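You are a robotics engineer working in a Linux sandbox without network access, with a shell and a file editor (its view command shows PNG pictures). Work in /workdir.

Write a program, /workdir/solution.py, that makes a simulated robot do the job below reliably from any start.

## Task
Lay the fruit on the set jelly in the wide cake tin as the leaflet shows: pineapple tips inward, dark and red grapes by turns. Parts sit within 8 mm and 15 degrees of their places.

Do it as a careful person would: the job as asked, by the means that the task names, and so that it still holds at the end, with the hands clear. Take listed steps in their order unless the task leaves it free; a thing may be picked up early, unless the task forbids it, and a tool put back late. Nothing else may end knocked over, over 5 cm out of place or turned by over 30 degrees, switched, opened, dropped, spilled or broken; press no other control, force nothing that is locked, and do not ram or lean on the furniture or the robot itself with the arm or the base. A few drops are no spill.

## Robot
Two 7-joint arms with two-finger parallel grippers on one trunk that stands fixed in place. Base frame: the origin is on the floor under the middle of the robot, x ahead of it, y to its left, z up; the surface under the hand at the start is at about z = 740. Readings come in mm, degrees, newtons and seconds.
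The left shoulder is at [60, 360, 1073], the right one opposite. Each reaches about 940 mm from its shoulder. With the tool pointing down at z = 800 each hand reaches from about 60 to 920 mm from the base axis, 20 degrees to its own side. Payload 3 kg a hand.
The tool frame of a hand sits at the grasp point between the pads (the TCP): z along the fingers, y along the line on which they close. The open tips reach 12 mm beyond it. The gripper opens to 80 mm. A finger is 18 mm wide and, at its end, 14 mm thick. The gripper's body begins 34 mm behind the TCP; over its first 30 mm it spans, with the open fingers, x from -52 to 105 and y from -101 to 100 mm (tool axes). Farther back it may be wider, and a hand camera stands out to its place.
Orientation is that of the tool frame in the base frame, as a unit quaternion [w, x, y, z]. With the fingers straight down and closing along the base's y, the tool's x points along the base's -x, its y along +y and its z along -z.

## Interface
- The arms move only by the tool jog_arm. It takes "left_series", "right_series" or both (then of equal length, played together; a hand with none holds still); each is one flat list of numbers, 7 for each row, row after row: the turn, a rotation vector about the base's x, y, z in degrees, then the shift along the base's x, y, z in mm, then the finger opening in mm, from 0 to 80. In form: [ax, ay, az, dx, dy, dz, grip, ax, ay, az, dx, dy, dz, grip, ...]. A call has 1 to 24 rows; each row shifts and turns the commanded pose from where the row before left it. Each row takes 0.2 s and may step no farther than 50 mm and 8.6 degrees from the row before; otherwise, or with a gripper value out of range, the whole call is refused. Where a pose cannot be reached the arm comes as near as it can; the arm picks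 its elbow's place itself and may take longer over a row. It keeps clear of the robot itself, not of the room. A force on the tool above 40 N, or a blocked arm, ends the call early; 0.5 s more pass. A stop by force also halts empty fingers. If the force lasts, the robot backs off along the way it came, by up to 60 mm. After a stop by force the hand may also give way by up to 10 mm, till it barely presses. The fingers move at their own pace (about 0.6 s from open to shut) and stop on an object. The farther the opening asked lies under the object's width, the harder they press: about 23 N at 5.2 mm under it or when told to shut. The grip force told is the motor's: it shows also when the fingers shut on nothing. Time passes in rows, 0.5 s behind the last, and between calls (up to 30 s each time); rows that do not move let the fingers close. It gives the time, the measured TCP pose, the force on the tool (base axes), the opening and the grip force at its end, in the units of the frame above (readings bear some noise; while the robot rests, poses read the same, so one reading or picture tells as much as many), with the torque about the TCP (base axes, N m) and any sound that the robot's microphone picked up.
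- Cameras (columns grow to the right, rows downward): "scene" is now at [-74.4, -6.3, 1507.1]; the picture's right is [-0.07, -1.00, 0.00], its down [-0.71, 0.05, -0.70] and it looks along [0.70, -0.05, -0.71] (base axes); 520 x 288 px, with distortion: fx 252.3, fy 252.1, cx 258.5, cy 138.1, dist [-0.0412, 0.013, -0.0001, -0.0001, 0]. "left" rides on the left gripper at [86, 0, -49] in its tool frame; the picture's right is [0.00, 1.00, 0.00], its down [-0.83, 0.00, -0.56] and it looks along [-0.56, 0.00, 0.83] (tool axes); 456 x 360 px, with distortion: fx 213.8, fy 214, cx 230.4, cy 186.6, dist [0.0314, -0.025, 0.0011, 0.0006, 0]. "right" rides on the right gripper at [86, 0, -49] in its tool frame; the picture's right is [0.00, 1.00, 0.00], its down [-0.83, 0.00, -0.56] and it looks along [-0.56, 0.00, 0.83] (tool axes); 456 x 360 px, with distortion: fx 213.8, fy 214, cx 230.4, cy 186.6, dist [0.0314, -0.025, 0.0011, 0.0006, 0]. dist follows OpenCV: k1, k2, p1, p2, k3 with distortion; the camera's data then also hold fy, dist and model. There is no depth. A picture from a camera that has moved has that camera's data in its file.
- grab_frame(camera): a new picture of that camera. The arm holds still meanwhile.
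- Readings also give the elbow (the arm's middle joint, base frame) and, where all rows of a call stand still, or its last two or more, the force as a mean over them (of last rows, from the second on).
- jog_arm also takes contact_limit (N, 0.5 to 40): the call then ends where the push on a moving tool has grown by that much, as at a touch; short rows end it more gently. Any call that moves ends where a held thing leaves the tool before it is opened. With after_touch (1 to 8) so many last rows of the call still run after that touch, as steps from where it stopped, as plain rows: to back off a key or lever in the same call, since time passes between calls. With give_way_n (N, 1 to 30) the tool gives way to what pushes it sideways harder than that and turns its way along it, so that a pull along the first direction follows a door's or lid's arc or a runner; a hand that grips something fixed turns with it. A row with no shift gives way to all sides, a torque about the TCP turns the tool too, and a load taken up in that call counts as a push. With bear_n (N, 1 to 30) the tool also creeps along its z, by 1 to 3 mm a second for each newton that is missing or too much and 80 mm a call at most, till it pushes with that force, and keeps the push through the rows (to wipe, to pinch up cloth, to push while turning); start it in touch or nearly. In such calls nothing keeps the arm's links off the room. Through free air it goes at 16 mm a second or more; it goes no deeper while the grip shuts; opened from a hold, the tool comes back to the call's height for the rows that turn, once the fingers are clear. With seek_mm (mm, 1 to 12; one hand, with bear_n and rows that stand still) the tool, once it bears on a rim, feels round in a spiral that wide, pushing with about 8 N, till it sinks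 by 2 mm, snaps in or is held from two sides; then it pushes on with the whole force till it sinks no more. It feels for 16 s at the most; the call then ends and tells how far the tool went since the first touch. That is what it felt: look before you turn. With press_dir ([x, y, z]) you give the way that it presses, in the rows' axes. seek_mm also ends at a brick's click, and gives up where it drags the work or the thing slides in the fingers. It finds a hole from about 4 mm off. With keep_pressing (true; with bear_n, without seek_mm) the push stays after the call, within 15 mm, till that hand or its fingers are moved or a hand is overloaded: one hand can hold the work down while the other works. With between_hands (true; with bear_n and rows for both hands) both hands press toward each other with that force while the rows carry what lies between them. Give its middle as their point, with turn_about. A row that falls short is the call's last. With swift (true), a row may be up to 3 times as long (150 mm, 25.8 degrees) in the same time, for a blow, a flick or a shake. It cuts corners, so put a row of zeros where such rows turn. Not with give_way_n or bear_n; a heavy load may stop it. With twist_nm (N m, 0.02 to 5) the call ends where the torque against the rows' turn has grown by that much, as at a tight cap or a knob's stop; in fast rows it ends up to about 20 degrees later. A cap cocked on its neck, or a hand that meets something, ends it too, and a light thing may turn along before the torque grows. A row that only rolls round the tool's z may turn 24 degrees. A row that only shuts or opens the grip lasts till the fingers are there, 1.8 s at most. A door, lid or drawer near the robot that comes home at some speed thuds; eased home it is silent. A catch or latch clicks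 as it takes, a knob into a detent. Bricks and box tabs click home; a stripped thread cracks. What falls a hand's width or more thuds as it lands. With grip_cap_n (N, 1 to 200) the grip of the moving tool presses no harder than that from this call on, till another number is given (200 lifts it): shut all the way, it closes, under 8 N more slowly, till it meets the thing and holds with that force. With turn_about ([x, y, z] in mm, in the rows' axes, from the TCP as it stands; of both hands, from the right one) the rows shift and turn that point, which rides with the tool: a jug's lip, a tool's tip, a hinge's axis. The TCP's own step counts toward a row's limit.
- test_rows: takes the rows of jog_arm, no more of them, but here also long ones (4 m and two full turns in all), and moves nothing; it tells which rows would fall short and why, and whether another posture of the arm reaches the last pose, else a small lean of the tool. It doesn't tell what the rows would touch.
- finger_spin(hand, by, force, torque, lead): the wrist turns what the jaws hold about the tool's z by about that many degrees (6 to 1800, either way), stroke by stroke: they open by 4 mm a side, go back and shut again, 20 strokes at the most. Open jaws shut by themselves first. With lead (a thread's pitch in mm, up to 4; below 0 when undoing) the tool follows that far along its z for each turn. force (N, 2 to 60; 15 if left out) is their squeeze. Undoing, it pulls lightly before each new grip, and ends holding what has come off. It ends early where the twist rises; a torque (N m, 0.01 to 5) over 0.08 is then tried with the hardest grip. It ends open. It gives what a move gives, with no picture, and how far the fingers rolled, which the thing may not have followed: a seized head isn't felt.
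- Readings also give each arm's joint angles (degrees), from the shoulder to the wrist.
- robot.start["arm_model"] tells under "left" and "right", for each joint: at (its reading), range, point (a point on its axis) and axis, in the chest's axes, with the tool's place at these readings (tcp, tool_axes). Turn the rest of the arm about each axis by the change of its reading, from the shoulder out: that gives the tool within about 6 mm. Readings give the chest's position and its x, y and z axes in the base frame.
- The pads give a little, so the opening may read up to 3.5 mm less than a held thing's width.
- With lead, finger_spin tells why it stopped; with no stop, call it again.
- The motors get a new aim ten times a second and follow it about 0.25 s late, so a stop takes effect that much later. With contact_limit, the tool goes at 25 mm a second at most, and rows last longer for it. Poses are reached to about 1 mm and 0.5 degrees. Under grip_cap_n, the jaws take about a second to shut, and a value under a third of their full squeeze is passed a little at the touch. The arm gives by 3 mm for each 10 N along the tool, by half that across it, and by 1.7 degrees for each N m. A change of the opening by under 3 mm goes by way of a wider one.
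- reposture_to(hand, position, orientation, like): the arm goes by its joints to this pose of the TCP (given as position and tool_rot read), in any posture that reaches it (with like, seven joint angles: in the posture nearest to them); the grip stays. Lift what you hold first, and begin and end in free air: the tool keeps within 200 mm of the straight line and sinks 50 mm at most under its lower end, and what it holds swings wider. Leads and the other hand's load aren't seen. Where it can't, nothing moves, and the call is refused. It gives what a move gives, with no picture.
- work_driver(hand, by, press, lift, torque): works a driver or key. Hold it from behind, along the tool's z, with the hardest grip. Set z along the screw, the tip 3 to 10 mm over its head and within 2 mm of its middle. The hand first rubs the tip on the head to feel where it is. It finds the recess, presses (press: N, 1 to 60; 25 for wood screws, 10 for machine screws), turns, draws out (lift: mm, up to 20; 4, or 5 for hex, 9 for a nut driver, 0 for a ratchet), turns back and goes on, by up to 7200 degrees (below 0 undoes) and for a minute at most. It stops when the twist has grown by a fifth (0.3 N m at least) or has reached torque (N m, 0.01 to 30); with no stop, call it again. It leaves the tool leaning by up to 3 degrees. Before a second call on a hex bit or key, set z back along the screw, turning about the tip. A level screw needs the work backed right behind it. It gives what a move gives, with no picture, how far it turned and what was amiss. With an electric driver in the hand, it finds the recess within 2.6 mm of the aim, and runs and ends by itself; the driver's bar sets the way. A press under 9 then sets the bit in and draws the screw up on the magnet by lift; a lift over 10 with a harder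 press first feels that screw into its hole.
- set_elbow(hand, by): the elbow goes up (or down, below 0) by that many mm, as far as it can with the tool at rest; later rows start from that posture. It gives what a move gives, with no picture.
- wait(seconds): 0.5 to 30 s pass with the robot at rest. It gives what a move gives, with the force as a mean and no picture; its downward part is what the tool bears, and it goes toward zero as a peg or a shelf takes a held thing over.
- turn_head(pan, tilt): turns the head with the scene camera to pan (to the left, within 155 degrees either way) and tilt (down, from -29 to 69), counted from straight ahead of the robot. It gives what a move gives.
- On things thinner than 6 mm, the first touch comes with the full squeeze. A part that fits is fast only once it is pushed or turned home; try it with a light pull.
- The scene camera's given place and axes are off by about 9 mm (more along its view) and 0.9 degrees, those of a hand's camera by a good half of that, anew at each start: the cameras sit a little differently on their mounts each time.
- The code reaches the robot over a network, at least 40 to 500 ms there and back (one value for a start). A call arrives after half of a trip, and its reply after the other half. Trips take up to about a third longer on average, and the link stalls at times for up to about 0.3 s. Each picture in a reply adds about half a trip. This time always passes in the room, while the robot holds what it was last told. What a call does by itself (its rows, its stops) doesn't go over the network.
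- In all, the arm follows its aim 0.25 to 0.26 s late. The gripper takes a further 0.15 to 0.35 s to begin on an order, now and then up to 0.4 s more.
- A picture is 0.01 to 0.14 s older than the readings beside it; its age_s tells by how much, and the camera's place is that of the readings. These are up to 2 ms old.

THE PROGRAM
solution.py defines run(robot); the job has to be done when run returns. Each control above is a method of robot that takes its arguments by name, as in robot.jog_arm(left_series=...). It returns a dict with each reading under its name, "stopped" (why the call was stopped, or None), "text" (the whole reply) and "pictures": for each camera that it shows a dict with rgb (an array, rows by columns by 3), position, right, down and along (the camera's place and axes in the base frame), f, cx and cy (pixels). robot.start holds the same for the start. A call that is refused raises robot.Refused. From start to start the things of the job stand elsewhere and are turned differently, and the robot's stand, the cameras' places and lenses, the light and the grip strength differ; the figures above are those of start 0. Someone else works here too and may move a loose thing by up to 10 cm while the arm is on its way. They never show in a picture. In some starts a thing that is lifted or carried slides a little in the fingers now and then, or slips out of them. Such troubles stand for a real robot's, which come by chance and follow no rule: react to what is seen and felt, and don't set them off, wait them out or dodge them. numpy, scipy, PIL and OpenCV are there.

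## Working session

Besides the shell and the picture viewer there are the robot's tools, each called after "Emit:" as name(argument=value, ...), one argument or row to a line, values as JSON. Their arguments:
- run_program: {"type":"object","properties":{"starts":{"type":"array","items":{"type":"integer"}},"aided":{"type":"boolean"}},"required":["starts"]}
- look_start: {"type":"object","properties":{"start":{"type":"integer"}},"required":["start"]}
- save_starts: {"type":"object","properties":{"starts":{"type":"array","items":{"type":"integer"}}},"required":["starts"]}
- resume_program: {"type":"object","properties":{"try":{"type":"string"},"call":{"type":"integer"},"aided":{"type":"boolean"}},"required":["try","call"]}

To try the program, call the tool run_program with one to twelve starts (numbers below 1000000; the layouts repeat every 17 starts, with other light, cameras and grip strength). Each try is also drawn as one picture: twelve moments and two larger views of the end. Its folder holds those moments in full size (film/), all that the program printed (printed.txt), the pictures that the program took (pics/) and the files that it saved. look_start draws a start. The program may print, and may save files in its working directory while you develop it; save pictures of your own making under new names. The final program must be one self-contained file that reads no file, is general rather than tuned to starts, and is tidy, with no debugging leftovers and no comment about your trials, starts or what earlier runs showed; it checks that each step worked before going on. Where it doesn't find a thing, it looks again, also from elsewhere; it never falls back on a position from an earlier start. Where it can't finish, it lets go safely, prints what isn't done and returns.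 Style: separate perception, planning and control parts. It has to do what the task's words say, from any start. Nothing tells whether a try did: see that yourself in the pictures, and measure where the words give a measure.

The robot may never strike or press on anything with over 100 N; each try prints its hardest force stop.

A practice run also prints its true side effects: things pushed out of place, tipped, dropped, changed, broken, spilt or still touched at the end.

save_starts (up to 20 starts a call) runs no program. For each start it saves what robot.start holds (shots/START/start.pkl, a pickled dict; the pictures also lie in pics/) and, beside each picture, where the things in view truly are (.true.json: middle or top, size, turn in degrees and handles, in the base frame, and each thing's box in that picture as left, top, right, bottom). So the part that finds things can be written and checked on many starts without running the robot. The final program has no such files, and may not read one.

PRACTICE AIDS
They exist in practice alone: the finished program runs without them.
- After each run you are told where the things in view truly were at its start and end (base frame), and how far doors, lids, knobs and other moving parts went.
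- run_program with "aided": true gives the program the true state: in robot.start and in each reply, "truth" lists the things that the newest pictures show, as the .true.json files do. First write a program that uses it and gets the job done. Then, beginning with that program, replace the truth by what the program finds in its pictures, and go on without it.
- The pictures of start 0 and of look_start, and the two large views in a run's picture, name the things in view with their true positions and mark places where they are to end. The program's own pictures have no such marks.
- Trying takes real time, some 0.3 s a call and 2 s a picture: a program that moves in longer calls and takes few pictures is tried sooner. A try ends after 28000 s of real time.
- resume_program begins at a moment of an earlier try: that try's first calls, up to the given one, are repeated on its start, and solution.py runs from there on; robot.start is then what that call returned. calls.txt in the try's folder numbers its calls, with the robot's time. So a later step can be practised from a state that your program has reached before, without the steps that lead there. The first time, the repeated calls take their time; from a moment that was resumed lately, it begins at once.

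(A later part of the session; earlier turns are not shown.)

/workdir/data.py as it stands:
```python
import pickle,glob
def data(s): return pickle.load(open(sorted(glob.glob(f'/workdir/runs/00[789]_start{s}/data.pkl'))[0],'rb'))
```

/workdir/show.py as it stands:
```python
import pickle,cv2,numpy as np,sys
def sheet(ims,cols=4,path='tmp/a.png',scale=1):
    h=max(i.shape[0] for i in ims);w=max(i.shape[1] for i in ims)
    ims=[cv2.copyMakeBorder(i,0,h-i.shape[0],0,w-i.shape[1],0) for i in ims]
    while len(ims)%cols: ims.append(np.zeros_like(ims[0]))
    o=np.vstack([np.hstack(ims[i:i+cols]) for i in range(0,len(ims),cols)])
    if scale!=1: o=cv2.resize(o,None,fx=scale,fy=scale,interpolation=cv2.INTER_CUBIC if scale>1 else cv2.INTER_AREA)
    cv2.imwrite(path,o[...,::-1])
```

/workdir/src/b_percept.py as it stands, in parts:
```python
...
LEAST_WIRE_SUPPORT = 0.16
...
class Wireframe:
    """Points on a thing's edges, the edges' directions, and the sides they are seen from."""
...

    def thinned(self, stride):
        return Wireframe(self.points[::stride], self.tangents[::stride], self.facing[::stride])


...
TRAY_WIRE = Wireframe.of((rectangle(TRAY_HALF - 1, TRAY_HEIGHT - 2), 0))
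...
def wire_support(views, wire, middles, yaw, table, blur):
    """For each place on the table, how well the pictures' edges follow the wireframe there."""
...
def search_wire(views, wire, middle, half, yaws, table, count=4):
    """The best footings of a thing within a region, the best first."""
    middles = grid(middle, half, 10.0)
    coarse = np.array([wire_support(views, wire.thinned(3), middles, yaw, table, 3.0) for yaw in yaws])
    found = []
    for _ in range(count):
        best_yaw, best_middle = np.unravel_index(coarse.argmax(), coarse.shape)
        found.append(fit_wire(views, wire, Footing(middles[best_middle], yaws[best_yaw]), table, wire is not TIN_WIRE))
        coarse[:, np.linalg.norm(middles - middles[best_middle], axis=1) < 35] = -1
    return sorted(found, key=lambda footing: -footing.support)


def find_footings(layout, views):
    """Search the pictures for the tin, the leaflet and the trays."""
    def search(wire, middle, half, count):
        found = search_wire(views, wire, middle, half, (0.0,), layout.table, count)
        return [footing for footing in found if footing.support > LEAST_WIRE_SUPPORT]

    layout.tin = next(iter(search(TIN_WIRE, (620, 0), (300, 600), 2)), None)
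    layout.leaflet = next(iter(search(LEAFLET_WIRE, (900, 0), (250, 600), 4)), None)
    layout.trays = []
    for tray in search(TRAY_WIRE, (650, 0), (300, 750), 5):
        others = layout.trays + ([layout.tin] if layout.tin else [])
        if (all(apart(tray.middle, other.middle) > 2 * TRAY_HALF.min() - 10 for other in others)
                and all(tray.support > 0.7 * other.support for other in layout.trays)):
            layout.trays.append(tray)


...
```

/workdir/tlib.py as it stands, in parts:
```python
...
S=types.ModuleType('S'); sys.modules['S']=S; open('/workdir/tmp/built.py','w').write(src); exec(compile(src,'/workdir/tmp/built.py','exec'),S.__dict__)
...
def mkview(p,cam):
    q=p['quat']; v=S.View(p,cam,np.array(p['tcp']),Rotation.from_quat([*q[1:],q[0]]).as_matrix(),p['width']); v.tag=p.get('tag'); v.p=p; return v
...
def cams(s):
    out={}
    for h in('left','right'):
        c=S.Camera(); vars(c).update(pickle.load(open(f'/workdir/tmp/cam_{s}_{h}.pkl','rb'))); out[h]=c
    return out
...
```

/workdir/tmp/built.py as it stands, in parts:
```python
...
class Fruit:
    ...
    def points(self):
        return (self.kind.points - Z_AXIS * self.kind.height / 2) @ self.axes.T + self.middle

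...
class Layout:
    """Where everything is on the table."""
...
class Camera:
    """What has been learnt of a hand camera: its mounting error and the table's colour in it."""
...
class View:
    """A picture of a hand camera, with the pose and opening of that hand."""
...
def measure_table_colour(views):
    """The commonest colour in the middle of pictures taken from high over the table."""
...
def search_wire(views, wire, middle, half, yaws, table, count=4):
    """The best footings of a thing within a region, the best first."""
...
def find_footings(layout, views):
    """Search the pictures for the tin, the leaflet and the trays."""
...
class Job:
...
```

```bash
cd /workdir && sed -n '/inspect_tin/,$p' runs/014_start16/log.txt | cut -c1-230 | sed 's/        / /' | head -90
```

```text
[  59    96.2] > inspect_tin left
[  61   109.6]    jog left 8 [624.7, 145.7, 905.1] w 80.0 F [-0.1, -0.1, -0.3] 
[  62   109.6] > shift_tin Footing([627.9, 147.7] 0.0 s0.20)
[  62   109.6] > lay_one 0 0.50
[  64   109.6] < choose_move [Grip(left strawberry[691.2, 622.9, 763.1] yaw 0 tilt 0 s0.84 P[691.2, 622.9, 758.6] y-170 l0 b0 open 52.0 stop False), Release(Place([627.9, 147.7, 760.1] -90) P[627.9, 147.7, 774.6] y-170 l0 b-0 open
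[  64   109.6] > approach left Grip(left strawberry[691.2, 622.9, 763.1] yaw 0 tilt 0 s0.84 P[691.2, 622.9, 758.6] y-170 l0 b0 open 52.0 stop False) [Place([627.9, 147.7, 760.1] -90)]
[  65   114.6]    jog left 13 [690.3, 623.7, 835.5] w 52.3 F [-0.5, -0.7, 0.0] 
[  68   114.6] < choose_move [Grip(left strawberry[693.0, 623.2, 763.1] yaw 0 tilt 0 s0.78 P[693.0, 623.2, 758.6] y-170 l0 b0 open 52.0 stop False), Release(Place([627.9, 147.7, 760.1] -90) P[627.9, 147.7, 774.6] y-170 l0 b-0 open
[  69   117.3]    jog left 2 [693.3, 623.3, 833.3] w 52.3 F [-0.1, -0.4, -0.3] 
[  69   117.3] < approach [Grip(left strawberry[693.0, 623.2, 763.1] yaw 0 tilt 0 s0.78 P[693.0, 623.2, 758.6] y-170 l0 b0 open 52.0 stop False), Release(Place([627.9, 147.7, 760.1] -90) P[627.9, 147.7, 774.6] y-170 l0 b-0 open 48
[  69   117.3] > take left Grip(left strawberry[693.0, 623.2, 763.1] yaw 0 tilt 0 s0.78 P[693.0, 623.2, 758.6] y-170 l0 b0 open 52.0 stop False)
[  70   118.6]    jog left 2 [693.6, 622.8, 834.3] w 52.3 F [0.1, 0.0, -0.3] 
[  71   119.8]    jog left 2 [693.5, 623.1, 833.3] w 52.3 F [0.6, 0.4, 0.5] 
[  72   121.1]    jog left 2 [692.8, 623.6, 834.4] w 52.3 F [-0.3, -0.2, -0.1] 
[  73   125.5]    jog left 5 [693.0, 623.8, 759.2] w 52.3 F [0.0, 1.0, -0.5] 
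[  74   129.2]    jog left 4 [692.9, 623.7, 759.1] w 33.1 F [0.3, -0.4, -0.1] 
[  75   131.0]    jog left 4 [693.1, 623.9, 833.5] w 33.1 F [-0.1, 0.2, -0.3] 
[  75   131.0] > deliver left strawberry[-0.0, 0.0, -4.5] yaw 10 tilt 0 s0.78 Release(Place([627.9, 147.7, 760.1] -90) P[627.9, 147.7, 774.6] y-170 l0 b-0 open 48.0)
[  76   134.5]    jog left 13 [627.3, 146.9, 832.6] w 33.1 F [-0.9, -0.6, 0.4] 
[  77   134.5] > check_hold left View strawberry[-0.0, 0.0, -4.5] yaw 10 tilt 0 s0.78
[  77   134.5] < check_hold strawberry[-3.4, -0.0, -1.4] yaw 10 tilt 0 s0.68
[  77   134.5] > inspect_tin left
[  78   136.4]    jog left 2 [627.3, 147.1, 835.4] w 33.1 F [-0.1, 1.3, 0.2] 
[  80   138.5]    jog left 4 [628.0, 148.6, 904.8] w 33.1 F [0.5, 0.9, 0.1] 
[  81   138.5] > shift_tin Footing([627.6, 147.4] 0.0 s0.20)
[  83   141.2]    jog left 4 [630.1, 146.1, 834.1] w 33.1 F [0.2, -0.2, -0.1] 
[  84   141.2] > check_hold left View strawberry[-3.4, -0.0, -1.4] yaw 10 tilt 0 s0.68
[  84   141.2] < check_hold strawberry[-4.4, -0.5, -0.6] yaw 10 tilt 0 s0.72
[  84   141.2] > inspect_tin left
[  86   143.9]    jog left 4 [627.4, 148.2, 904.2] w 33.1 F [0.7, -0.5, -0.2] 
[  87   143.9] > shift_tin Footing([631.3, 147.8] 0.0 s0.21)
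[  89   146.7]    jog left 4 [635.5, 149.2, 833.7] w 33.1 F [-0.5, -0.3, 0.7] 
[  90   146.7] > check_hold left View strawberry[-4.4, -0.5, -0.6] yaw 10 tilt 0 s0.72
[  90   146.7] < check_hold strawberry[-5.0, -0.5, 0.1] yaw 10 tilt 0 s0.76
[  92   149.0]    jog left 2 [636.4, 147.6, 834.0] w 33.1 F [-1.7, -0.7, 0.5] 
[  92   149.0] > set_down left strawberry[-5.0, -0.5, 0.1] yaw 10 tilt 0 s0.76 Release(Place([631.3, 147.8, 760.1] -90) P[636.4, 148.2, 779.2] y-170 l0 b0 open 48.0)
[  93   153.8]    jog left 11 [638.4, 147.8, 775.1] w 33.1 F [0.0, 0.5, -0.2] STOP stopped in row 11 (left hand): the force on the tool changed by as much as was asked; the commanded pose now lies on the row's line, as far along a
[  95   155.7]    jog left 2 [637.5, 147.5, 779.7] w 33.1 F [-0.4, -0.7, 0.0] 
[  96   156.9]    jog left 2 [636.6, 148.2, 778.8] w 33.1 F [-0.8, 0.4, -1.1] 
[  97   159.0]    jog left 9 [636.4, 148.4, 774.9] w 33.1 F [-0.3, -0.1, -0.4] STOP stopped in row 6 (left hand): the force on the tool changed by as much as was asked; the commanded pose now lies on the row's line, as far along a
[  99   161.5]    jog left 4 [636.5, 148.4, 774.9] w 47.7 F [0.0, -0.4, 0.8] 
[ 100   163.2]    jog left 4 [636.8, 149.1, 834.0] w 47.7 F [-0.1, 0.1, 0.4] 
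[ 101   163.2] > lay_one 0 0.50
[ 103   163.2] < choose_move [Grip(left strawberry[636.1, 149.0, 779.1] yaw 0 tilt 0 s0.76 P[636.1, 149.0, 774.6] y-170 l0 b0 open 52.0 stop False), Release(Place([631.3, 147.8, 760.1] -90) P[631.3, 147.8, 774.6] y-170 l0 b-0 open
[ 103   163.2] > approach left Grip(left strawberry[636.1, 149.0, 779.1] yaw 0 tilt 0 s0.76 P[636.1, 149.0, 774.6] y-170 l0 b0 open 52.0 stop False) [Place([631.3, 147.8, 760.1] -90)]
[ 104   165.9]    jog left 2 [636.3, 148.9, 833.8] w 51.9 F [-0.8, -0.5, 0.4] 
[ 107   165.9] < choose_move [Grip(left strawberry[636.0, 148.9, 779.1] yaw 0 tilt 0 s0.76 P[636.0, 148.9, 774.6] y-170 l0 b0 open 52.0 stop False), Release(Place([631.3, 147.8, 760.1] -90) P[631.3, 147.8, 774.6] y-170 l0 b-0 open
[ 108   168.6]    jog left 2 [635.4, 148.5, 834.7] w 51.9 F [0.2, -0.8, 0.3] 
[ 108   168.6] < approach [Grip(left strawberry[636.0, 148.9, 779.1] yaw 0 tilt 0 s0.76 P[636.0, 148.9, 774.6] y-170 l0 b0 open 52.0 stop False), Release(Place([631.3, 147.8, 760.1] -90) P[631.3, 147.8, 774.6] y-170 l0 b-0 open 48
[ 108   168.6] > take left Grip(left strawberry[636.0, 148.9, 779.1] yaw 0 tilt 0 s0.76 P[636.0, 148.9, 774.6] y-170 l0 b0 open 52.0 stop False)
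[ 109   169.9]    jog left 2 [635.6, 148.5, 834.7] w 51.9 F [0.3, 0.0, 0.4] 
[ 110   171.2]    jog left 2 [636.5, 148.9, 833.9] w 51.9 F [-0.1, -0.4, 0.0] 
[ 111   174.8]    jog left 5 [636.6, 149.4, 774.0] w 51.9 F [0.2, 0.2, -0.5] 
[ 112   178.2]    jog left 4 [636.6, 149.6, 774.2] w 34.0 F [1.1, 0.7, 0.4] 
[ 113   179.8]    jog left 4 [636.1, 149.3, 833.3] w 34.0 F [-0.6, 0.2, -0.6] 
[ 113   179.8] > deliver left strawberry[0.0, 0.0, -4.5] yaw 10 tilt 0 s0.76 Release(Place([631.3, 147.8, 760.1] -90) P[631.3, 147.8, 774.6] y-170 l0 b-0 open 48.0)
[ 114   181.3]    jog left 3 [631.0, 147.9, 835.3] w 34.0 F [-0.4, -1.1, -0.2] 
[ 115   181.3] > check_hold left View strawberry[0.0, 0.0, -4.5] yaw 10 tilt 0 s0.76
[ 115   181.3] < check_hold strawberry[-3.7, 0.0, -3.0] yaw 10 tilt 0 s0.66
[ 117   183.6]    jog left 2 [635.2, 148.3, 834.6] w 34.0 F [0.0, -0.2, -0.7] 
[ 117   183.6] > set_down left strawberry[-3.7, 0.0, -3.0] yaw 10 tilt 0 s0.66 Release(Place([631.3, 147.8, 760.1] -90) P[634.9, 148.4, 776.1] y-170 l0 b-0 open 48.0)
[ 118   187.9]    jog left 11 [636.3, 147.8, 774.1] w 34.0 F [0.5, 1.1, -0.4] STOP stopped in row 9 (left hand): the force on the tool changed by as much as was asked; the commanded pose now lies on the row's line, as far along as
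[ 120   190.6]    jog left 4 [636.3, 147.8, 774.1] w 47.9 F [-0.6, -0.2, -0.1] 
[ 121   192.3]    jog left 4 [635.7, 148.1, 835.1] w 47.9 F [0.1, 0.2, -0.2] 
[ 122   192.3] > lay_one 0 0.50
[ 124   192.3] < choose_move [Grip(left strawberry[635.6, 148.3, 779.1] yaw 0 tilt 0 s0.74 P[635.6, 148.3, 774.6] y-170 l0 b0 open 52.0 stop False), Release(Place([631.3, 147.8, 760.1] -90) P[631.3, 147.8, 774.6] y-170 l0 b-0 open
[ 124   192.3] > approach left Grip(left strawberry[635.6, 148.3, 779.1] yaw 0 tilt 0 s0.74 P[635.6, 148.3, 774.6] y-170 l0 b0 open 52.0 stop False) [Place([631.3, 147.8, 760.1] -90)]
[ 125   195.5]    jog left 2 [635.6, 148.2, 833.7] w 52.0 F [0.0, -0.9, 0.5] 
[ 128   195.5] < choose_move [Grip(left strawberry[635.8, 148.4, 779.1] yaw 0 tilt 0 s0.74 P[635.8, 148.4, 774.6] y-170 l0 b0 open 52.0 stop False), Release(Place([631.3, 147.8, 760.1] -90) P[631.3, 147.8, 774.6] y-170 l0 b-0 open
[ 129   198.1]    jog left 2 [635.7, 148.0, 833.6] w 52.0 F [-0.1, 0.3, -0.3] 
[ 129   198.1] < approach [Grip(left strawberry[635.8, 148.4, 779.1] yaw 0 tilt 0 s0.74 P[635.8, 148.4, 774.6] y-170 l0 b0 open 52.0 stop False), Release(Place([631.3, 147.8, 760.1] -90) P[631.3, 147.8, 774.6] y-170 l0 b-0 open 48
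[ 129   198.1] > take left Grip(left strawberry[635.8, 148.4, 779.1] yaw 0 tilt 0 s0.74 P[635.8, 148.4, 774.6] y-170 l0 b0 open 52.0 stop False)
[ 130   199.4]    jog left 2 [635.8, 148.8, 834.1] w 52.0 F [0.0, 0.8, -0.1] 
[ 131   203.1]    jog left 5 [635.6, 149.0, 773.8] w 52.0 F [0.9, 0.3, -0.6] 
[ 132   206.4]    jog left 4 [635.5, 149.0, 773.9] w 33.6 F [0.7, -0.4, 0.0] 
[ 133   208.1]    jog left 4 [636.6, 149.0, 835.4] w 33.6 F [0.7, -0.2, -1.3] 
[ 133   208.1] > deliver left strawberry[0.0, 0.0, -4.5] yaw 10 tilt 0 s0.74 Release(Place([631.3, 147.8, 760.1] -90) P[631.3, 147.8, 774.6] y-170 l0 b-0 open 48.0)
[ 134   209.6]    jog left 3 [631.1, 148.0, 833.5] w 33.6 F [0.0, -0.5, 0.3] 
[ 135   209.6] > check_hold left View strawberry[0.0, 0.0, -4.5] yaw 10 tilt 0 s0.74
[ 135   209.6] < check_hold strawberry[-3.6, 0.2, -2.7] yaw 10 tilt 0 s0.66
[ 137   211.9]    jog left 2 [634.6, 148.6, 833.8] w 33.6 F [0.4, 0.5, 0.0] 
[ 137   211.9] > set_down left strawberry[-3.6, 0.2, -2.7] yaw 10 tilt 0 s0.66 Release(Place([631.3, 147.8, 760.1] -90) P[634.8, 148.7, 776.4] y-170 l0 b0 open 48.0)
[ 138   216.5]    jog left 11 [634.5, 148.2, 773.7] w 33.6 F [-0.2, 0.2, 0.5] STOP stopped in row 11 (left hand): the force on the tool changed by as much as was asked; the commanded pose now lies on the row's line, as far along a
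[ 140   219.0]    jog left 4 [634.5, 148.3, 773.6] w 47.5 F [0.0, 0.0, -0.1] 
[ 141   220.7]    jog left 4 [634.8, 147.7, 835.5] w 47.5 F [-0.4, 0.1, 0.2] 
[ 142   220.7] > inspect_tin left
[ 144   223.4]    jog left 4 [630.6, 149.0, 903.2] w 47.5 F [-0.5, 0.7, 0.1] 
[ 145   223.4] > shift_tin Footing([631.3, 148.1] 0.0 s0.21)
[ 145   223.4] > lay_one 1 0.50
[ 147   223.4] < choose_move [Grip(left pineapple[625.9, 365.2, 751.6] yaw -138 tilt 0 s0.82 P[625.9, 365.2, 758.6] y-138 l0 b0 open 45.0 stop False), Release(Place([593.8, 83.1, 760.1] 240) P[593.8, 83.1, 774.6] y-120 l0 b-0 open
```

```bash
cd /workdir && cat > tape.py <<'EOF'
"""load a debug run's tape: T=load(run); views_of(run, cams) gives Views in call order with .n (call index)"""
from tlib import *
import json,cv2,os,pickle
def load(run):
    start,tape=pickle.load(open(run+'/tape.pkl','rb'))
    return start,tape
def pic_numbers(run): return sorted((int(f.split('_')[0]),f.split('_')[1][:-4]) for f in os.listdir(run+'/pics') if f.endswith('.png') and not f.startswith('000'))
def with_pictures(run):
    start,tape=load(run); N=pic_numbers(run); k=0
    for name,kw,r in tape:
        if name=='grab_frame' and k<len(N):
            n,side=N[k]; k+=1
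            r['pictures'][side]['rgb']=cv2.imread(f'{run}/pics/{n:03d}_{side}.png')[...,::-1].copy()
    return start,tape
def views_of(run,C=None):
    C=C or {h:S.Camera() for h in S.SIDES}
    start,tape=with_pictures(run); out=[]; last={h:start for h in S.SIDES}
    for i,(name,kw,r) in enumerate(tape):
        if name=='jog_arm' and isinstance(r,dict):
            for h in S.SIDES:
                if h+'_position' in r: last[h]=r
        if name=='grab_frame':
            h=kw['camera']; p=r['pictures'][h]; L=last[h]; q=L[h+'_tool_rot']
            v=S.View(p,C[h],np.array(L[h+'_position']),Rotation.from_quat([*q[1:],q[0]]).as_matrix(),L[h+'_gripper_width'])
            v.p=p; v.n=i+1; v.side=h; v.reply=r; v.truth=r.get('truth'); out.append(v)
    return out,C
class Replay:
    class Refused(Exception): pass
    def __init__(self,run):
        self.start,self.tape=with_pictures(run); self.i=0
    def __getattr__(self,name):
        def call(**kw):
            if self.i>=len(self.tape): raise TimeoutError('end of tape')
            n,k,r=self.tape[self.i]; self.i+=1
            if n!=name: raise TimeoutError(f'diverged at {self.i}: {name} vs {n}')
            if isinstance(r,str): raise self.Refused(r)
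            return r
        return call
EOF
OMP_NUM_THREADS=1 python - <<'EOF'
from tape import *
start,tape=load('runs/014_start16')
g=[r for n,k,r in tape if n=='grab_frame'][3]
print(g.keys()); print(g['text']); print(g['truth'][:2])
j=[r for n,k,r in tape if n=='jog_arm']
print(j[5].keys()); print([r['text'] for r in j if r['stopped']][0])
EOF
head -62 runs/014_start16/log.txt | cut -c1-170
```

```text
dict_keys(['stopped', 'text', 'taken', 'truth', 'pictures'])
taken
[{'name': 'wide cake tin', 'centre': [628.0, 147.0, 759.0], 'size': [236.0, 236.0, 38.0], 'yaw': -90.0, 'tilt': 0, 'foot_top_z': [740.0, 778.0]}, {'name': 'pineapple wedge', 'centre': [372.0, 395.0, 747.0], 'size': [38.0, 29.0, 15.0], 'yaw': -67.0, 'tilt': 0, 'foot_top_z': [740.0, 755.0]}]
dict_keys(['stopped', 'text', 'time', 'left_position', 'left_tool_rot', 'left_force', 'left_wrist_torque', 'left_gripper_width', 'left_grasp_force', 'left_joint angles', 'left_elbow', 'right_position', 'right_tool_rot', 'right_force', 'right_wrist_torque', 'right_gripper_width', 'right_grasp_force', 'right_joint angles', 'right_elbow', "left joints allow a turn about the tool's z of", 'chest position', 'chest axes', 'head pan, tilt', 'truth', 'pictures'])
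time: 153.8
left_position: [638.4, 147.8, 775.1]
left_tool_rot: [0.0, 0.996, 0.09, 0.001]
left_force: [0.0, 0.5, -0.2]
left_wrist_torque: [-0.01, -0.02, 0.0]
left_gripper_width: 33.1
left_grasp_force: 5.4
left_joint angles: [-22.6, 51.8, 44.7, 107.3, -52.5, 44.1, -117.8]
left_elbow: [344.6, 418.6, 1223.4]
right_position: [349.3, -450.6, 999.9]
right_tool_rot: [-0.002, -0.003, 1.0, 0.001]
right_force: [-0.1, 0.3, -0.2]
right_wrist_torque: [0.01, 0.02, -0.04]
right_gripper_width: 79.9
right_grasp_force: 0.0
right_joint angles: [-57.8, -51.9, 42.5, 164.4, 36.2, 64.3, -46.4]
right_elbow: [-4.5, -149.2, 1317.8]
left joints allow a turn about the tool's z of: [100.0, -300.0]
chest position: [-0.2, 0.2, 1073.0]
chest axes: [[1.0, 0.0, 0.0], [0.0, 1.0, 0.0], [0.0, 0.0, 1.0]]
head pan, tilt: [12.0, 51.4]
stopped in row 11 (left hand): the force on the tool changed by as much as was asked; the commanded pose now lies on the row's line, as far along as the tool got
[   0     0.0] > survey
[   1     2.7]    jog left 10 [349.4, 448.5, 999.5] w 80.0 F [-0.3, 0.2, 0.4] 
[   2     5.4]    jog right 9 [350.2, -450.0, 998.9] w 79.9 F [0.2, -0.3, 0.1] 
[   4     7.9]    jog left 6 [449.3, 579.9, 1031.0] w 80.0 F [-0.3, 0.5, -0.6] 
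[   7    11.7]    jog left 10 [450.9, 250.0, 1029.2] w 80.0 F [0.5, 0.7, -0.9] 
[  10    15.2]    jog left 8 [690.0, 251.0, 1029.8] w 80.0 F [0.0, 0.0, -0.5] 
[  13    19.1]    jog left 10 [689.3, 578.9, 1030.4] w 80.0 F [0.1, 0.3, 0.3] 
[  15    22.7]    jog left 11 [350.3, 450.7, 999.2] w 80.0 F [0.6, -0.1, 0.2] 
[  17    25.0]    jog right 5 [449.7, -380.9, 1031.8] w 79.9 F [0.0, 0.7, -0.2] 
[  20    29.0]    jog right 10 [449.4, -50.1, 1029.5] w 79.9 F [-0.3, 0.3, -0.2] 
[  23    32.4]    jog right 8 [690.3, -50.2, 1029.9] w 79.9 F [-1.0, -0.1, -0.7] 
[  26    36.2]    jog right 10 [691.1, -379.9, 1029.9] w 79.9 F [0.0, 0.7, 0.0] 
[  27    36.2] > calibrate right [View, View, View ..4]
[  29    47.2]    jog right 12 [677.6, -170.2, 849.3] w 79.9 F [0.1, -1.1, -1.3] 
[  32    51.9]    jog right 14 [638.2, -183.5, 861.0] w 79.9 F [0.3, -0.5, 0.3] 
[  35    55.5]    jog right 8 [727.4, -157.0, 839.4] w 79.9 F [-0.3, 0.0, -0.1] 
[  38    60.2]    jog right 14 [680.3, -171.9, 850.3] w 79.9 F [-0.3, 0.0, -0.4] 
[  41    64.9]    jog right 14 [681.7, -170.7, 850.2] w 79.9 F [0.9, -0.6, 0.0] 
[  42    64.9] < calibrate 3.82
[  42    64.9] > calibrate left [View, View, View ..4]
[  43    72.6]    jog right 24 [374.0, -429.1, 989.4] w 79.9 F [0.2, 0.3, -0.9] 
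[  44    74.1]    jog right 3 [349.4, -450.9, 999.4] w 79.9 F [0.5, -0.3, -0.8] 
[  46    78.9]    jog left 14 [630.3, 375.7, 850.0] w 80.0 F [-0.6, -1.0, -0.4] 
[  49    83.5]    jog left 14 [587.4, 372.4, 861.4] w 80.0 F [0.0, -0.5, 0.4] 
[  52    87.0]    jog left 8 [681.3, 376.2, 839.3] w 80.0 F [-0.2, 0.0, -0.2] 
[  55    91.6]    jog left 14 [629.8, 375.5, 849.7] w 80.0 F [-0.5, 0.4, -0.1] 
[  58    96.2]    jog left 14 [632.1, 373.7, 849.0] w 80.0 F [-0.8, -0.7, 0.0] 
[  59    96.2] < calibrate 4.44
[  59    96.2] > shift_tin Footing([625.6, 146.0] 0.0 s0.22)
[  59    96.2] > inspect_tin left
[  61   109.6]    jog left 8 [624.7, 145.7, 905.1] w 80.0 F [-0.1, -0.1, -0.3] 
[  62   109.6] > shift_tin Footing([627.9, 147.7] 0.0 s0.20)
[  62   109.6] > lay_one 0 0.50
[  64   109.6] < choose_move [Grip(left strawberry[691.2, 622.9, 763.1] yaw 0 tilt 0 s0.84 P[691.2, 622.9, 758.6] y-170 l0 b0 open 52.0 stop False), Release(Place([627.9,
[  64   109.6] > approach left Grip(left strawberry[691.2, 622.9, 763.1] yaw 0 tilt 0 s0.84 P[691.2, 622.9, 758.6] y-170 l0 b0 open 52.0 stop False) [Place([627.9, 147.7,
[  65   114.6]    jog left 13 [690.3, 623.7, 835.5] w 52.3 F [-0.5, -0.7, 0.0] 
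[  68   114.6] < choose_move [Grip(left strawberry[693.0, 623.2, 763.1] yaw 0 tilt 0 s0.78 P[693.0, 623.2, 758.6] y-170 l0 b0 open 52.0 stop False), Release(Place([627.9,
[  69   117.3]    jog left 2 [693.3, 623.3, 833.3] w 52.3 F [-0.1, -0.4, -0.3] 
[  69   117.3] < approach [Grip(left strawberry[693.0, 623.2, 763.1] yaw 0 tilt 0 s0.78 P[693.0, 623.2, 758.6] y-170 l0 b0 open 52.0 stop False), Release(Place([627.9, 14
[  69   117.3] > take left Grip(left strawberry[693.0, 623.2, 763.1] yaw 0 tilt 0 s0.78 P[693.0, 623.2, 758.6] y-170 l0 b0 open 52.0 stop False)
[  70   118.6]    jog left 2 [693.6, 622.8, 834.3] w 52.3 F [0.1, 0.0, -0.3] 
[  71   119.8]    jog left 2 [693.5, 623.1, 833.3] w 52.3 F [0.6, 0.4, 0.5] 
[  72   121.1]    jog left 2 [692.8, 623.6, 834.4] w 52.3 F [-0.3, -0.2, -0.1] 
[  73   125.5]    jog left 5 [693.0, 623.8, 759.2] w 52.3 F [0.0, 1.0, -0.5] 
[  74   129.2]    jog left 4 [692.9, 623.7, 759.1] w 33.1 F [0.3, -0.4, -0.1] 
[  75   131.0]    jog left 4 [693.1, 623.9, 833.5] w 33.1 F [-0.1, 0.2, -0.3] 
[  75   131.0] > deliver left strawberry[-0.0, 0.0, -4.5] yaw 10 tilt 0 s0.78 Release(Place([627.9, 147.7, 760.1] -90) P[627.9, 147.7, 774.6] y-170 l0 b-0 open 48.0)
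[  76   134.5]    jog left 13 [627.3, 146.9, 832.6] w 33.1 F [-0.9, -0.6, 0.4] 
[  77   134.5] > check_hold left View strawberry[-0.0, 0.0, -4.5] yaw 10 tilt 0 s0.78
[  77   134.5] < check_hold strawberry[-3.4, -0.0, -1.4] yaw 10 tilt 0 s0.68
[  77   134.5] > inspect_tin left
[  78   136.4]    jog left 2 [627.3, 147.1, 835.4] w 33.1 F [-0.1, 1.3, 0.2] 
[  80   138.5]    jog left 4 [628.0, 148.6, 904.8] w 33.1 F [0.5, 0.9, 0.1] 
[  81   138.5] > shift_tin Footing([627.6, 147.4] 0.0 s0.20)
[  83   141.2]    jog left 4 [630.1, 146.1, 834.1] w 33.1 F [0.2, -0.2, -0.1] 
[  84   141.2] > check_hold left View strawberry[-3.4, -0.0, -1.4] yaw 10 tilt 0 s0.68
[  84   141.2] < check_hold strawberry[-4.4, -0.5, -0.6] yaw 10 tilt 0 s0.72
[  84   141.2] > inspect_tin left
[  86   143.9]    jog left 4 [627.4, 148.2, 904.2] w 33.1 F [0.7, -0.5, -0.2] 
[  87   143.9] > shift_tin Footing([631.3, 147.8] 0.0 s0.21)
[  89   146.7]    jog left 4 [635.5, 149.2, 833.7] w 33.1 F [-0.5, -0.3, 0.7] 
[  90   146.7] > check_hold left View strawberry[-4.4, -0.5, -0.6] yaw 10 tilt 0 s0.72
```

```bash
cd /workdir && cat t_cal.py | head -60; cat exp_common.py | head -70; OMP_NUM_THREADS=1 python - <<'EOF'
from tape import *
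np.set_printoptions(precision=2,suppress=True,linewidth=200)
V,C=views_of('runs/014_start16')
for v in V[:30]:
    print(v.n,v.side,(v.told_position-v.tool_position)@v.tool_axes, (v.told_axes@v.tool_axes)[2]*57.3, v.p.get('age_s'))
print(vars(cams(16)['left']),vars(cams(16)['right']))
EOF
```

```text
from tlib import *
import time,pickle
from show import sheet
class Lay:
    def __init__(s,D):
        s.tr=[np.array(t['centre'][:2]) for t in D['truth'] if t['name'].startswith('steel')]
        s.lf=([np.array(t['centre'][:2]) for t in D['truth'] if t['name'].startswith('cake')]+[np.array([915,190.])])[0]
    def floor(s,p): return 744. if any((abs(p[:2]-c)<[140,115]).all() for c in s.tr) else 740.
    def fruit_seen_at(s,v,px,kind):
        p=v.on_level(px,742+kind.height/2)[0]
        if S.apart(p,v.position)>700: return None
        if s.lf is not None and p[0]>s.lf[0]-96 and abs(p[1]-s.lf[1])<230+max(0,p[0]-s.lf[0]+96): return None
        return S.Fruit(kind,v.on_level(px,s.floor(p)+kind.height/2)[0])
    def settle(s,v,f): return f
out={}
for s in map(int,sys.argv[1:]):
    D=data(s); lay=Lay(D); T=[t for t in D['truth'] if t['name'][:4] in KN]
    for h in('left','right'):
        t0=time.time(); cam=S.Camera(); V=[mkview(p,cam) for p in D['log'] if p['cam']==h and p['tag'] in('survey','calib')]
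        cam.table_colour=S.measure_table_colour(V[:4])
        r=S.calibrate(cam,V,lay); out[s,h]=cam
        if len(sys.argv)==2 and h=='left': sheet([draw(v,S.find_fruit(v,lay,least_support=0.3)) for v in V],3)
        if r is None: print(s,h,'FAIL'); continue
        E=[]
        for f in r[0]:
            c=[t for t in T if KN[t['name'][:4]] is f.kind and S.apart(t['centre'],f.middle)<12]
            if c: E.append(f.middle-[*c[0]['centre'][:2],c[0]['foot_top_z'][0]+f.kind.height/2])
        print(s,h[0],cam.shift.round(1),cam.twist.round(2),'res %.2f'%r[1],len(r[0]),len(E),'mean',np.mean(E,0).round(1),'sd',np.std(E,0).round(1),'t%.0f'%(time.time()-t0))
for k,c in out.items(): pickle.dump(vars(c),open(f'tmp/cam_{k[0]}_{k[1]}.pkl','wb'))
import numpy as np, pickle, cv2
from scipy.spatial.transform import Rotation as Rot
DOWN=Rot.from_quat([0,1,0,0])
def ori(yaw,tilt=0): return Rot.from_euler('z',yaw,degrees=True)*Rot.from_euler('y',-tilt,degrees=True)*DOWN
def pose(r,h):
    q=r[h+'_tool_rot']; return np.array(r[h+'_position'],float), Rot.from_quat([q[1],q[2],q[3],q[0]])
class A:
    def __init__(s,robot,h,log,truth):
        s.robot,s.h,s.log,s.truth=robot,h,log,truth; s.p,_=pose(robot.start,h); s.yaw=0; s.tilt=0; s.g=80; s.r=robot.start
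    def go(s,p,yaw=None,tilt=None,g=None,step=45,tail=0,**kw):
        yaw=s.yaw if yaw is None else yaw; tilt=s.tilt if tilt is None else tilt; s.g=s.g if g is None else g
        d=np.array(p,float)-s.p
        n=int(max(1,np.ceil(np.linalg.norm(d)/step),np.ceil(np.hypot(yaw-s.yaw,tilt-s.tilt)/8)))
        Rs=[ori(s.yaw+(yaw-s.yaw)*k/n,s.tilt+(tilt-s.tilt)*k/n) for k in range(n+1)]
        rows=[np.r_[np.degrees((Rs[k+1]*Rs[k].inv()).as_rotvec()),d/n,s.g] for k in range(n)]+[np.r_[0,0,0,0,0,0,s.g]]*tail
        s.p=np.array(p,float); s.yaw=yaw; s.tilt=tilt
        for i in range(0,len(rows),24):
            s.r=r=s.robot.jog_arm(**{s.h+'_series':[float(x) for x in np.concatenate(rows[i:i+24])]},**kw)
            if r['stopped']: break
        s.m=pose(r,s.h)[0]
        if r['stopped'] or np.linalg.norm(s.m-s.p)>7:
            if 'contact_limit' not in kw: print('short',s.h,np.round(p),yaw,tilt,s.m,str(r['stopped'])[:150])
            s.p=s.m.copy()
        return r
    def fine(s,p,yaw=None,tilt=None,g=None):
        s.go(p,yaw,tilt,g); s.go(s.p+(np.array(p)-s.m))
    def snap(s,tag,cam=None):
        g=s.robot.grab_frame(camera=cam or s.h); p=g['pictures'][cam or s.h]
        p=dict(p,tag=tag,hand=s.h,cam=cam or s.h,tcp=s.r[s.h+'_position'],quat=s.r[s.h+'_tool_rot'],width=s.r[s.h+'_gripper_width'],truth=g.get('truth'))
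        s.log.append(p)
        for t in g.get('truth',[]): s.truth[(t['name'],tuple(t['centre']))]=t
        return p
5 left [ 85.7    0.3  -48.33] [-32.3    0.15  47.33] 0.018
8 left [ 85.5    1.07 -48.5 ] [-32.21  -0.1   47.39] 0.035
11 left [ 85.7    0.1  -48.66] [-32.41   0.06  47.25] 0.029
14 left [ 85.51   0.33 -48.61] [-32.24   0.1   47.38] 0.036
18 right [ 85.29   0.64 -48.16] [-32.29   0.12  47.33] 0.028
21 right [ 84.81   0.29 -48.64] [-32.2   0.1  47.4] 0.018
24 right [ 84.69   0.61 -48.56] [-32.27   0.1   47.36] 0.015
27 right [ 85.2   1.1 -48.5] [-32.19  -0.03  47.4 ] 0.032
30 right [ 86.51   1.47 -48.08] [-32.19   0.15  47.4 ] 0.037
33 right [ 84.87   0.09 -48.41] [-32.2   -0.04  47.4 ] 0.017
36 right [ 84.88   0.43 -48.86] [-32.23  -0.07  47.38] 0.021
39 right [ 85.53  -1.09 -48.86] [-32.3   -0.05  47.33] 0.041
42 right [ 86.93  -0.63 -48.71] [-32.23  -0.02  47.38] 0.041
47 left [ 85.28  -0.84 -48.26] [-32.2    0.16  47.4 ] 0.017
50 left [ 85.54   0.54 -47.93] [-32.21   0.09  47.39] 0.015
53 left [ 85.53   0.77 -48.21] [-32.28   0.1   47.35] 0.032
56 left [ 86.39   1.29 -48.6 ] [-32.17  -0.05  47.42] 0.025
59 left [ 86.47  -1.2  -48.66] [-32.19   0.    47.4 ] 0.042
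62 left [ 86.35  -0.58 -48.8 ] [-32.21  -0.03  47.39] 0.04
66 left [ 86.78  -0.72 -48.09] [-32.23  -0.15  47.37] 0.037
77 left [ 86.67   0.04 -48.55] [-32.24  -0.1   47.36] 0.029
81 left [ 86.83   0.21 -48.53] [-32.26  -0.12  47.36] 0.019
84 left [ 86.94  -1.01 -48.31] [-32.29   0.04  47.33] 0.026
87 left [ 86.65  -0.33 -48.76] [-32.15  -0.04  47.44] 0.026
90 left [ 86.47  -0.94 -48.13] [-32.23   0.    47.38] 0.017
94 left [ 86.63  -0.18 -48.53] [-32.25  -0.09  47.37] 0.021
98 left [ 86.62  -0.08 -48.73] [-32.25  -0.1   47.36] 0.024
101 left [ 86.66  -0.76 -48.64] [-32.16  -0.03  47.41] 0.038
105 left [ 86.46  -0.5  -48.46] [-32.26   0.03  47.36] 0.032
115 left [ 86.42  -0.17 -49.26] [-32.13  -0.04  47.45] 0.02
{'shift': array([-5.62, -5.  ,  3.88]), 'twist': array([-0.66,  0.13, -0.35]), 'table_colour': array([4.75, 4.66, 4.45], dtype=float32), 'calibrated': True} {'shift': array([3.01, 4.78, 5.73]), 'twist': array([-0.17,  0.04, -0.26]), 'table_colour': array([5.05, 4.94, 4.75], dtype=float32), 'calibrated': True}
```

```bash
cd /workdir && cat > t_live.py <<'EOF'
from tape import *
np.set_printoptions(precision=2,suppress=True,linewidth=200)
class Stop(Exception): pass
def survey(run,verbose=True):
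    R=Replay(run); job=S.Job(R)
    cal=S.calibrate; got={}
    def c(camera,views,layout,heights_known):
        r=cal(camera,views,layout,heights_known); side=[h for h in S.SIDES if job.arms[h].camera is camera][0]; got[side]=views
        if verbose: print(side,len(views),heights_known,r,camera.shift,camera.twist)
        return r
    S.calibrate=c
    try: job.survey()
    finally: S.calibrate=cal
    return job,got,R
if __name__=='__main__':
    for run in sys.argv[1:]:
        job,got,R=survey(run); s=int(run.split('start')[1])
        print(run,job.layout.table,[(c.shift,c.twist) for c in cams(s).values()] if s<17 else '')
EOF
OMP_NUM_THREADS=1 python t_live.py runs/014_start16 runs/014_start4; cat t_survey.py; python - <<'EOF'
from data import data
import numpy as np
for p in data(16)['log']: print(p['tag'],p['cam'],p['tcp'],p['quat'])
EOF
```

```text
right 9 False 3.8167098066480207 [3.   4.5  6.35] [-0.19  0.03 -0.28]
left 9 False 4.440293806700936 [-5.71 -5.51  4.03] [-0.6   0.11 -0.33]
left 9 True 0.5720327802683869 [-6.02 -5.12  2.85] [-0.58  0.03 -0.33]
right 9 True 0.05042954660950727 [3.02 4.72 5.44] [-0.15  0.03 -0.28]
runs/014_start16 744.1285018066744 [(array([-5.62, -5.  ,  3.88]), array([-0.66,  0.13, -0.35])), (array([3.01, 4.78, 5.73]), array([-0.17,  0.04, -0.26]))]
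right 9 False 3.32426293701792 [ 2.6  -5.47 -1.77] [0.66 0.07 0.09]
left 9 False 3.7297612009685963 [0.68 5.27 5.16] [-0.19  0.41 -0.03]
left 9 True 0.18291427632630075 [0.52 5.31 4.97] [-0.19  0.37 -0.04]
right 9 True 0.1343132165818588 [ 2.65 -5.44 -2.34] [0.71 0.08 0.1 ]
runs/014_start4 743.5270120689933 [(array([0.18, 5.2 , 6.36]), array([-0.27,  0.31, -0.05])), (array([ 2.55, -5.68, -2.  ]), array([0.69, 0.08, 0.06]))]
from tlib import *
import time
from show import sheet
for s in map(int,sys.argv[1:]):
    t0=time.time(); D=data(s); C={h:S.Camera() for h in('left','right')}; T=[t for t in D['truth'] if t['name'][:4] in KN]
    V={h:[mkview(p,C[h]) for p in D['log'] if p['cam']==h and p['tag'] in('survey','calib')] for h in C}
    for h in C: C[h].table_colour=S.measure_table_colour(V[h][:4])
    L=S.Layout(); S.find_footings(L,V['left'][:4]+V['right'][:4])
    r=[S.calibrate(C[h],V[h],L,False) for h in C]
    L.table+=np.mean(r)
    r2=[S.calibrate(C[h],V[h],L,True) for h in C]
    A=V['left']+V['right']
    S.find_footings(L,A)
    for v in A: S.update_fruit(L,v)
    E=[];extra=[]
    for f in L.fruit:
        c=[t for t in T if KN[t['name'][:4]] is f.kind and S.apart(t['centre'],f.middle)<12]
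        if c: E.append([S.apart(c[0]['centre'],f.middle),abs(f.foot-c[0]['foot_top_z'][0]),0 if f.kind.is_round else abs(S.wrap(f.yaw-c[0]['yaw']))])
        else: extra.append((f.kind.name[:3],*f.middle[:2].round().astype(int).tolist(),round(f.support,2)))
    tin=[np.array(t['centre'][:2]) for t in D['truth'] if t['name'][:4]=='wide'][0]
    tv=[mkview(p,C['left']) for p in D['log'] if p['tag']=='tin']
    print(s,np.round(r,1),'table %.1f'%L.table,len(L.trays),[sum(f.kind is k for f in L.fruit) for k in S.KINDS],'maxerr',np.max(E,0).round(1),'tin',(L.tin.middle-tin).round(1),*[(S.follow_footing([v],S.TIN_WIRE,L.tin,L.table).middle-tin).round(1) for v in tv[:1]],extra,'t%.0f'%(time.time()-t0),flush=True)
    pickle.dump(dict(table=L.table,tin=vars(L.tin),leaflet=vars(L.leaflet),trays=[vars(t) for t in L.trays],fruit=[(S.KINDS.index(f.kind),f.middle,f.axes) for f in L.fruit]),open(f'tmp/lay{s}.pkl','wb'))
    for h in C: pickle.dump(vars(C[h]),open(f'tmp/cam_{s}_{h}.pkl','wb'))
    if len(sys.argv)==2: sheet([draw(v,[f for f in L.fruit if v.shows(f.points)>.5]) for v in V['left'][:4]+V['right'][:4]],4)
x left [451.1, 580.7, 1029.1] [0.0, 0.0, 1.0, -0.002]
scene scene [451.1, 580.7, 1029.1] [0.0, 0.0, 1.0, -0.002]
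survey right [449.7, -300.5, 1030.6] [0.0, 0.0, 1.0, 0.0]
survey right [449.4, -20.9, 1028.6] [0.0, -0.001, 1.0, -0.001]
survey right [689.7, -23.2, 1030.1] [-0.001, -0.001, 1.0, 0.0]
survey right [688.9, -301.9, 1029.6] [0.0, 0.0, 1.0, 0.0]
calib right [551.4, -112.7, 838.2] [0.0, 0.524, 0.852, -0.002]
calib right [552.9, -112.6, 849.3] [0.169, -0.227, 0.958, 0.04]
calib right [553.4, -112.4, 829.4] [-0.209, -0.227, 0.95, -0.05]
calib right [553.6, -112.7, 838.6] [-0.003, 0.852, -0.523, 0.001]
calib right [553.7, -112.8, 838.8] [0.001, 0.972, 0.233, 0.001]
survey left [451.3, 580.7, 1028.7] [0.0, -0.001, 1.0, 0.0]
survey left [450.4, 278.4, 1030.2] [0.0, 0.0, 1.0, 0.001]
survey left [689.8, 280.8, 1028.0] [-0.001, 0.0, 1.0, 0.0]
survey left [690.6, 579.3, 1030.7] [0.0, -0.001, 1.0, 0.0]
calib left [625.4, 363.2, 840.0] [-0.002, 0.71, -0.705, -0.001]
calib left [626.7, 364.8, 849.7] [0.173, -0.002, 0.985, 0.001]
calib left [626.0, 364.0, 829.9] [-0.216, -0.004, 0.976, -0.001]
calib left [626.8, 363.9, 839.6] [0.001, 0.705, 0.709, 0.001]
calib left [627.3, 364.0, 839.5] [0.0, 1.0, 0.004, 0.0]
tin left [629.0, 146.9, 901.1] [0.0, -0.001, 1.0, 0.0]
tin left [629.1, 219.2, 819.3] [0.003, 0.707, 0.708, 0.001]
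```

```bash
cd /workdir && OMP_NUM_THREADS=1 python - <<'EOF'
from tape import *
from show import sheet
for s in (16,4):
    V,C=views_of(f'runs/014_start{s}')
    for h in C: C[h].table_colour=S.measure_table_colour([v for v in V[:8] if v.side==h])
    print([ (np.round(f.middle),f.yaw,round(f.support,2)) for f in S.search_wire(V[:8],S.TRAY_WIRE,(650,0),(300,750),(0.,),740.,5)])
    print([t for t in data(s)['truth'] if t['name'].startswith('steel')])
    L=S.Layout(); S.find_footings(L,V[:8]); print(L.tin,L.trays,L.leaflet)
    C2={h:S.Camera() for h in C}
    V2=[mkview(p,C2[p['cam']]) for p in data(s)['log'] if p['tag']=='survey']
    for h in C: C2[h].table_colour=C[h].table_colour
    print([ (np.round(f.middle),f.yaw,round(f.support,2)) for f in S.search_wire(V2,S.TRAY_WIRE,(650,0),(300,750),(0.,),740.,5)])
EOF
```

```text
[(array([ 384., -711.]), -0.28, 0.52), (array([ 433., -711.]), 0.52, 0.52), (array([670., 421.]), 0.64, 0.31), (array([ 655., -117.]), 0.12, 0.31), (array([678., 108.]), -1.2000000000000002, 0.16)]
[{'name': 'steel fruit tray', 'centre': [660.0, 415.0, 745.0], 'size': [230.0, 280.0, 11.0], 'yaw': -90.0, 'tilt': 0, 'foot_top_z': [740.0, 751.0]}, {'name': 'steel fruit tray', 'centre': [660.0, -115.0, 745.0], 'size': [230.0, 280.0, 11.0], 'yaw': -90.0, 'tilt': 0, 'foot_top_z': [740.0, 751.0]}]
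Footing(middle=array([622.3, 146.3]), yaw=0.0, support=0.18884816553323736) [Footing(middle=array([ 384.3, -711.3]), yaw=-0.28, support=0.5219388466784046)] Footing(middle=array([922., 180.]), yaw=-1.2000000000000002, support=0.1998588356416997)
[(array([ 433., -710.]), 0.0, 0.57), (array([ 383., -710.]), -0.28, 0.5), (array([ 655., -121.]), 0.0, 0.32), (array([670., 421.]), -0.68, 0.3), (array([678., 107.]), -0.92, 0.18)]
[(array([ 379., -708.]), 0.0, 0.54), (array([ 428., -708.]), 0.4, 0.53), (array([654., 416.]), -0.16000000000000003, 0.35), (array([ 660., -116.]), 0.28, 0.35), (array([680., 194.]), 0.4, 0.18)]
[{'name': 'steel fruit tray', 'centre': [660.0, -115.0, 745.0], 'size': [230.0, 280.0, 11.0], 'yaw': -90.0, 'tilt': 0, 'foot_top_z': [740.0, 751.0]}, {'name': 'steel fruit tray', 'centre': [660.0, 415.0, 745.0], 'size': [230.0, 280.0, 11.0], 'yaw': -90.0, 'tilt': 0, 'foot_top_z': [740.0, 751.0]}]
Footing(middle=array([633.3, 160.8]), yaw=0.0, support=0.20860340196352128) [Footing(middle=array([ 379., -708.]), yaw=0.0, support=0.5425245555117771)] Footing(middle=array([920. , 168.7]), yaw=1.08, support=0.2888420076779677)
[(array([ 429., -705.]), 0.4, 0.58), (array([ 660., -115.]), 0.28, 0.35), (array([655., 416.]), -0.28, 0.35), (array([679., 190.]), 0.5200000000000001, 0.18), (array([680., 112.]), 0.28, 0.18)]
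```

```bash
cd /workdir && python - <<'EOF'
import re
s=open('src/b_percept.py').read()
s=s.replace('''    def thinned(self, stride):
        return Wireframe(self.points[::stride], self.tangents[::stride], self.facing[::stride])
''','''    def __getitem__(self, part):
        return Wireframe(self.points[part], self.tangents[part], self.facing[part])
''')
s=s.replace("wire.thinned(3)","wire[::3]")
s=s.replace('''    for tray in search(TRAY_WIRE, (650, 0), (300, 750), 5):
        others = layout.trays + ([layout.tin] if layout.tin else [])
        if (all(apart''','''    for tray in search(TRAY_WIRE, (650, 0), (300, 750), 8):
        others = layout.trays + ([layout.tin] if layout.tin else [])
        sides = [wire_support(views, TRAY_WIRE[side], tray.middle[None], tray.yaw, layout.table, 2.0)[0]
                 for side in np.split(np.arange(len(TRAY_WIRE.points)), 4)]
        if (min(sides) > LEAST_WIRE_SUPPORT / 2
                and all(apart''')
open('src/b_percept.py','w').write(s)
EOF
cat > t_tray.py <<'EOF'
from tape import *
for s in range(17):
    C2={h:S.Camera() for h in S.SIDES}
    V=[mkview(p,C2[p['cam']]) for p in data(s)['log'] if p['tag']=='survey'] if s not in(4,16) else views_of(f'runs/014_start{s}')[0][:8]
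    out=[]
    for t in S.search_wire(V,S.TRAY_WIRE,(650,0),(300,750),(0.,),740.,6):
        sides=[S.wire_support(V,S.TRAY_WIRE[k],t.middle[None],t.yaw,740.,2.0)[0] for k in np.split(np.arange(120),4)]
        out.append(f'{t.middle.round().astype(int)} {t.support:.2f}/{min(sides):.2f}')
    print(s,*out)
EOF
OMP_NUM_THREADS=1 python t_tray.py
```

```text
0 [ 421 -747] 0.54/0.00 [ 446 -746] 0.46/0.00 [ 378 -747] 0.40/0.00 [760 368] 0.25/0.42 [ 744 -168] 0.23/0.47 [481 360] 0.18/-0.05
1 [ 428 -706] 0.58/0.00 [ 379 -705] 0.52/0.00 [ 661 -112] 0.35/0.60 [659 414] 0.32/0.52 [673 191] 0.19/0.03 [674 110] 0.17/-0.02
2 [ 431 -736] 0.59/0.00 [658 362] 0.38/0.65 [ 651 -167] 0.25/0.39 [671 362] 0.21/0.25 [679 134] 0.19/0.03 [678  57] 0.17/0.02
3 [ 429 -556] 0.45/-0.07 [659  37] 0.35/0.58 [655 558] 0.31/0.41 [690 265] 0.18/-0.05 [659  90] 0.18/0.06 [688 337] 0.18/0.12
4 [ 379 -708] 0.54/0.00 [ 428 -708] 0.53/0.00 [654 416] 0.35/0.57 [ 660 -116] 0.35/0.58 [680 112] 0.18/-0.09 [680 194] 0.18/0.03
5 [ 397 -659] 0.51/0.00 [ 347 -660] 0.46/0.00 [650 -60] 0.33/0.54 [652 457] 0.27/0.39 [662 161] 0.16/-0.04 [661 224] 0.13/0.16
6 [657 312] 0.34/0.51 [ 654 -205] 0.31/0.52 [ 654 -199] 0.23/0.42 [668  88] 0.17/0.06 [379 326] 0.14/-0.02 [675  19] 0.13/-0.05
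7 [663 308] 0.36/0.58 [ 661 -217] 0.29/0.50 [660 299] 0.20/0.29 [673  82] 0.18/0.05 [674   4] 0.16/-0.04 [ 382 -212] 0.16/0.00
8 [ 453 -758] 0.48/0.00 [660 368] 0.34/0.61 [ 662 -171] 0.33/0.60 [682 141] 0.17/-0.11 [660 320] 0.16/-0.08 [683  57] 0.16/0.06
9 [ 461 -750] 0.51/0.00 [ 435 -750] 0.48/0.00 [654 361] 0.34/0.59 [ 657 -164] 0.30/0.55 [667 138] 0.19/-0.06 [667  62] 0.17/0.03
10 [ 430 -654] 0.52/0.00 [ 386 -654] 0.51/0.00 [658 -67] 0.31/0.55 [655 456] 0.28/0.48 [668 161] 0.18/0.08 [668 236] 0.18/-0.06
11 [ 456 -750] 0.53/0.00 [ 491 -750] 0.37/0.00 [644 371] 0.26/0.40 [ 662 -167] 0.21/0.34 [677 108] 0.14/0.20 [678  70] 0.13/0.08
12 [ 425 -650] 0.50/0.00 [ 376 -651] 0.48/0.00 [658 463] 0.29/0.39 [651 -67] 0.27/0.48 [651 -57] 0.23/0.35 [665 162] 0.15/0.04
13 [ 446 -657] 0.54/0.00 [702 -67] 0.32/0.53 [695 459] 0.29/0.44 [723 157] 0.16/-0.02 [731 238] 0.16/-0.03 [723 200] 0.13/0.19
14 [ 431 -708] 0.59/0.00 [ 382 -708] 0.55/0.00 [ 454 -707] 0.54/0.00 [ 655 -123] 0.28/0.50 [663 417] 0.26/0.41 [ 661 -120] 0.17/0.39
15 [ 384 -651] 0.53/0.00 [ 429 -650] 0.52/0.00 [660 460] 0.34/0.58 [656 -72] 0.29/0.49 [683 233] 0.16/0.08 [680 156] 0.15/-0.09
16 [ 384 -711] 0.52/0.00 [ 433 -711] 0.52/0.00 [670 421] 0.31/0.57 [ 655 -117] 0.31/0.52 [678 108] 0.16/0.01 [676 142] 0.10/0.20
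```

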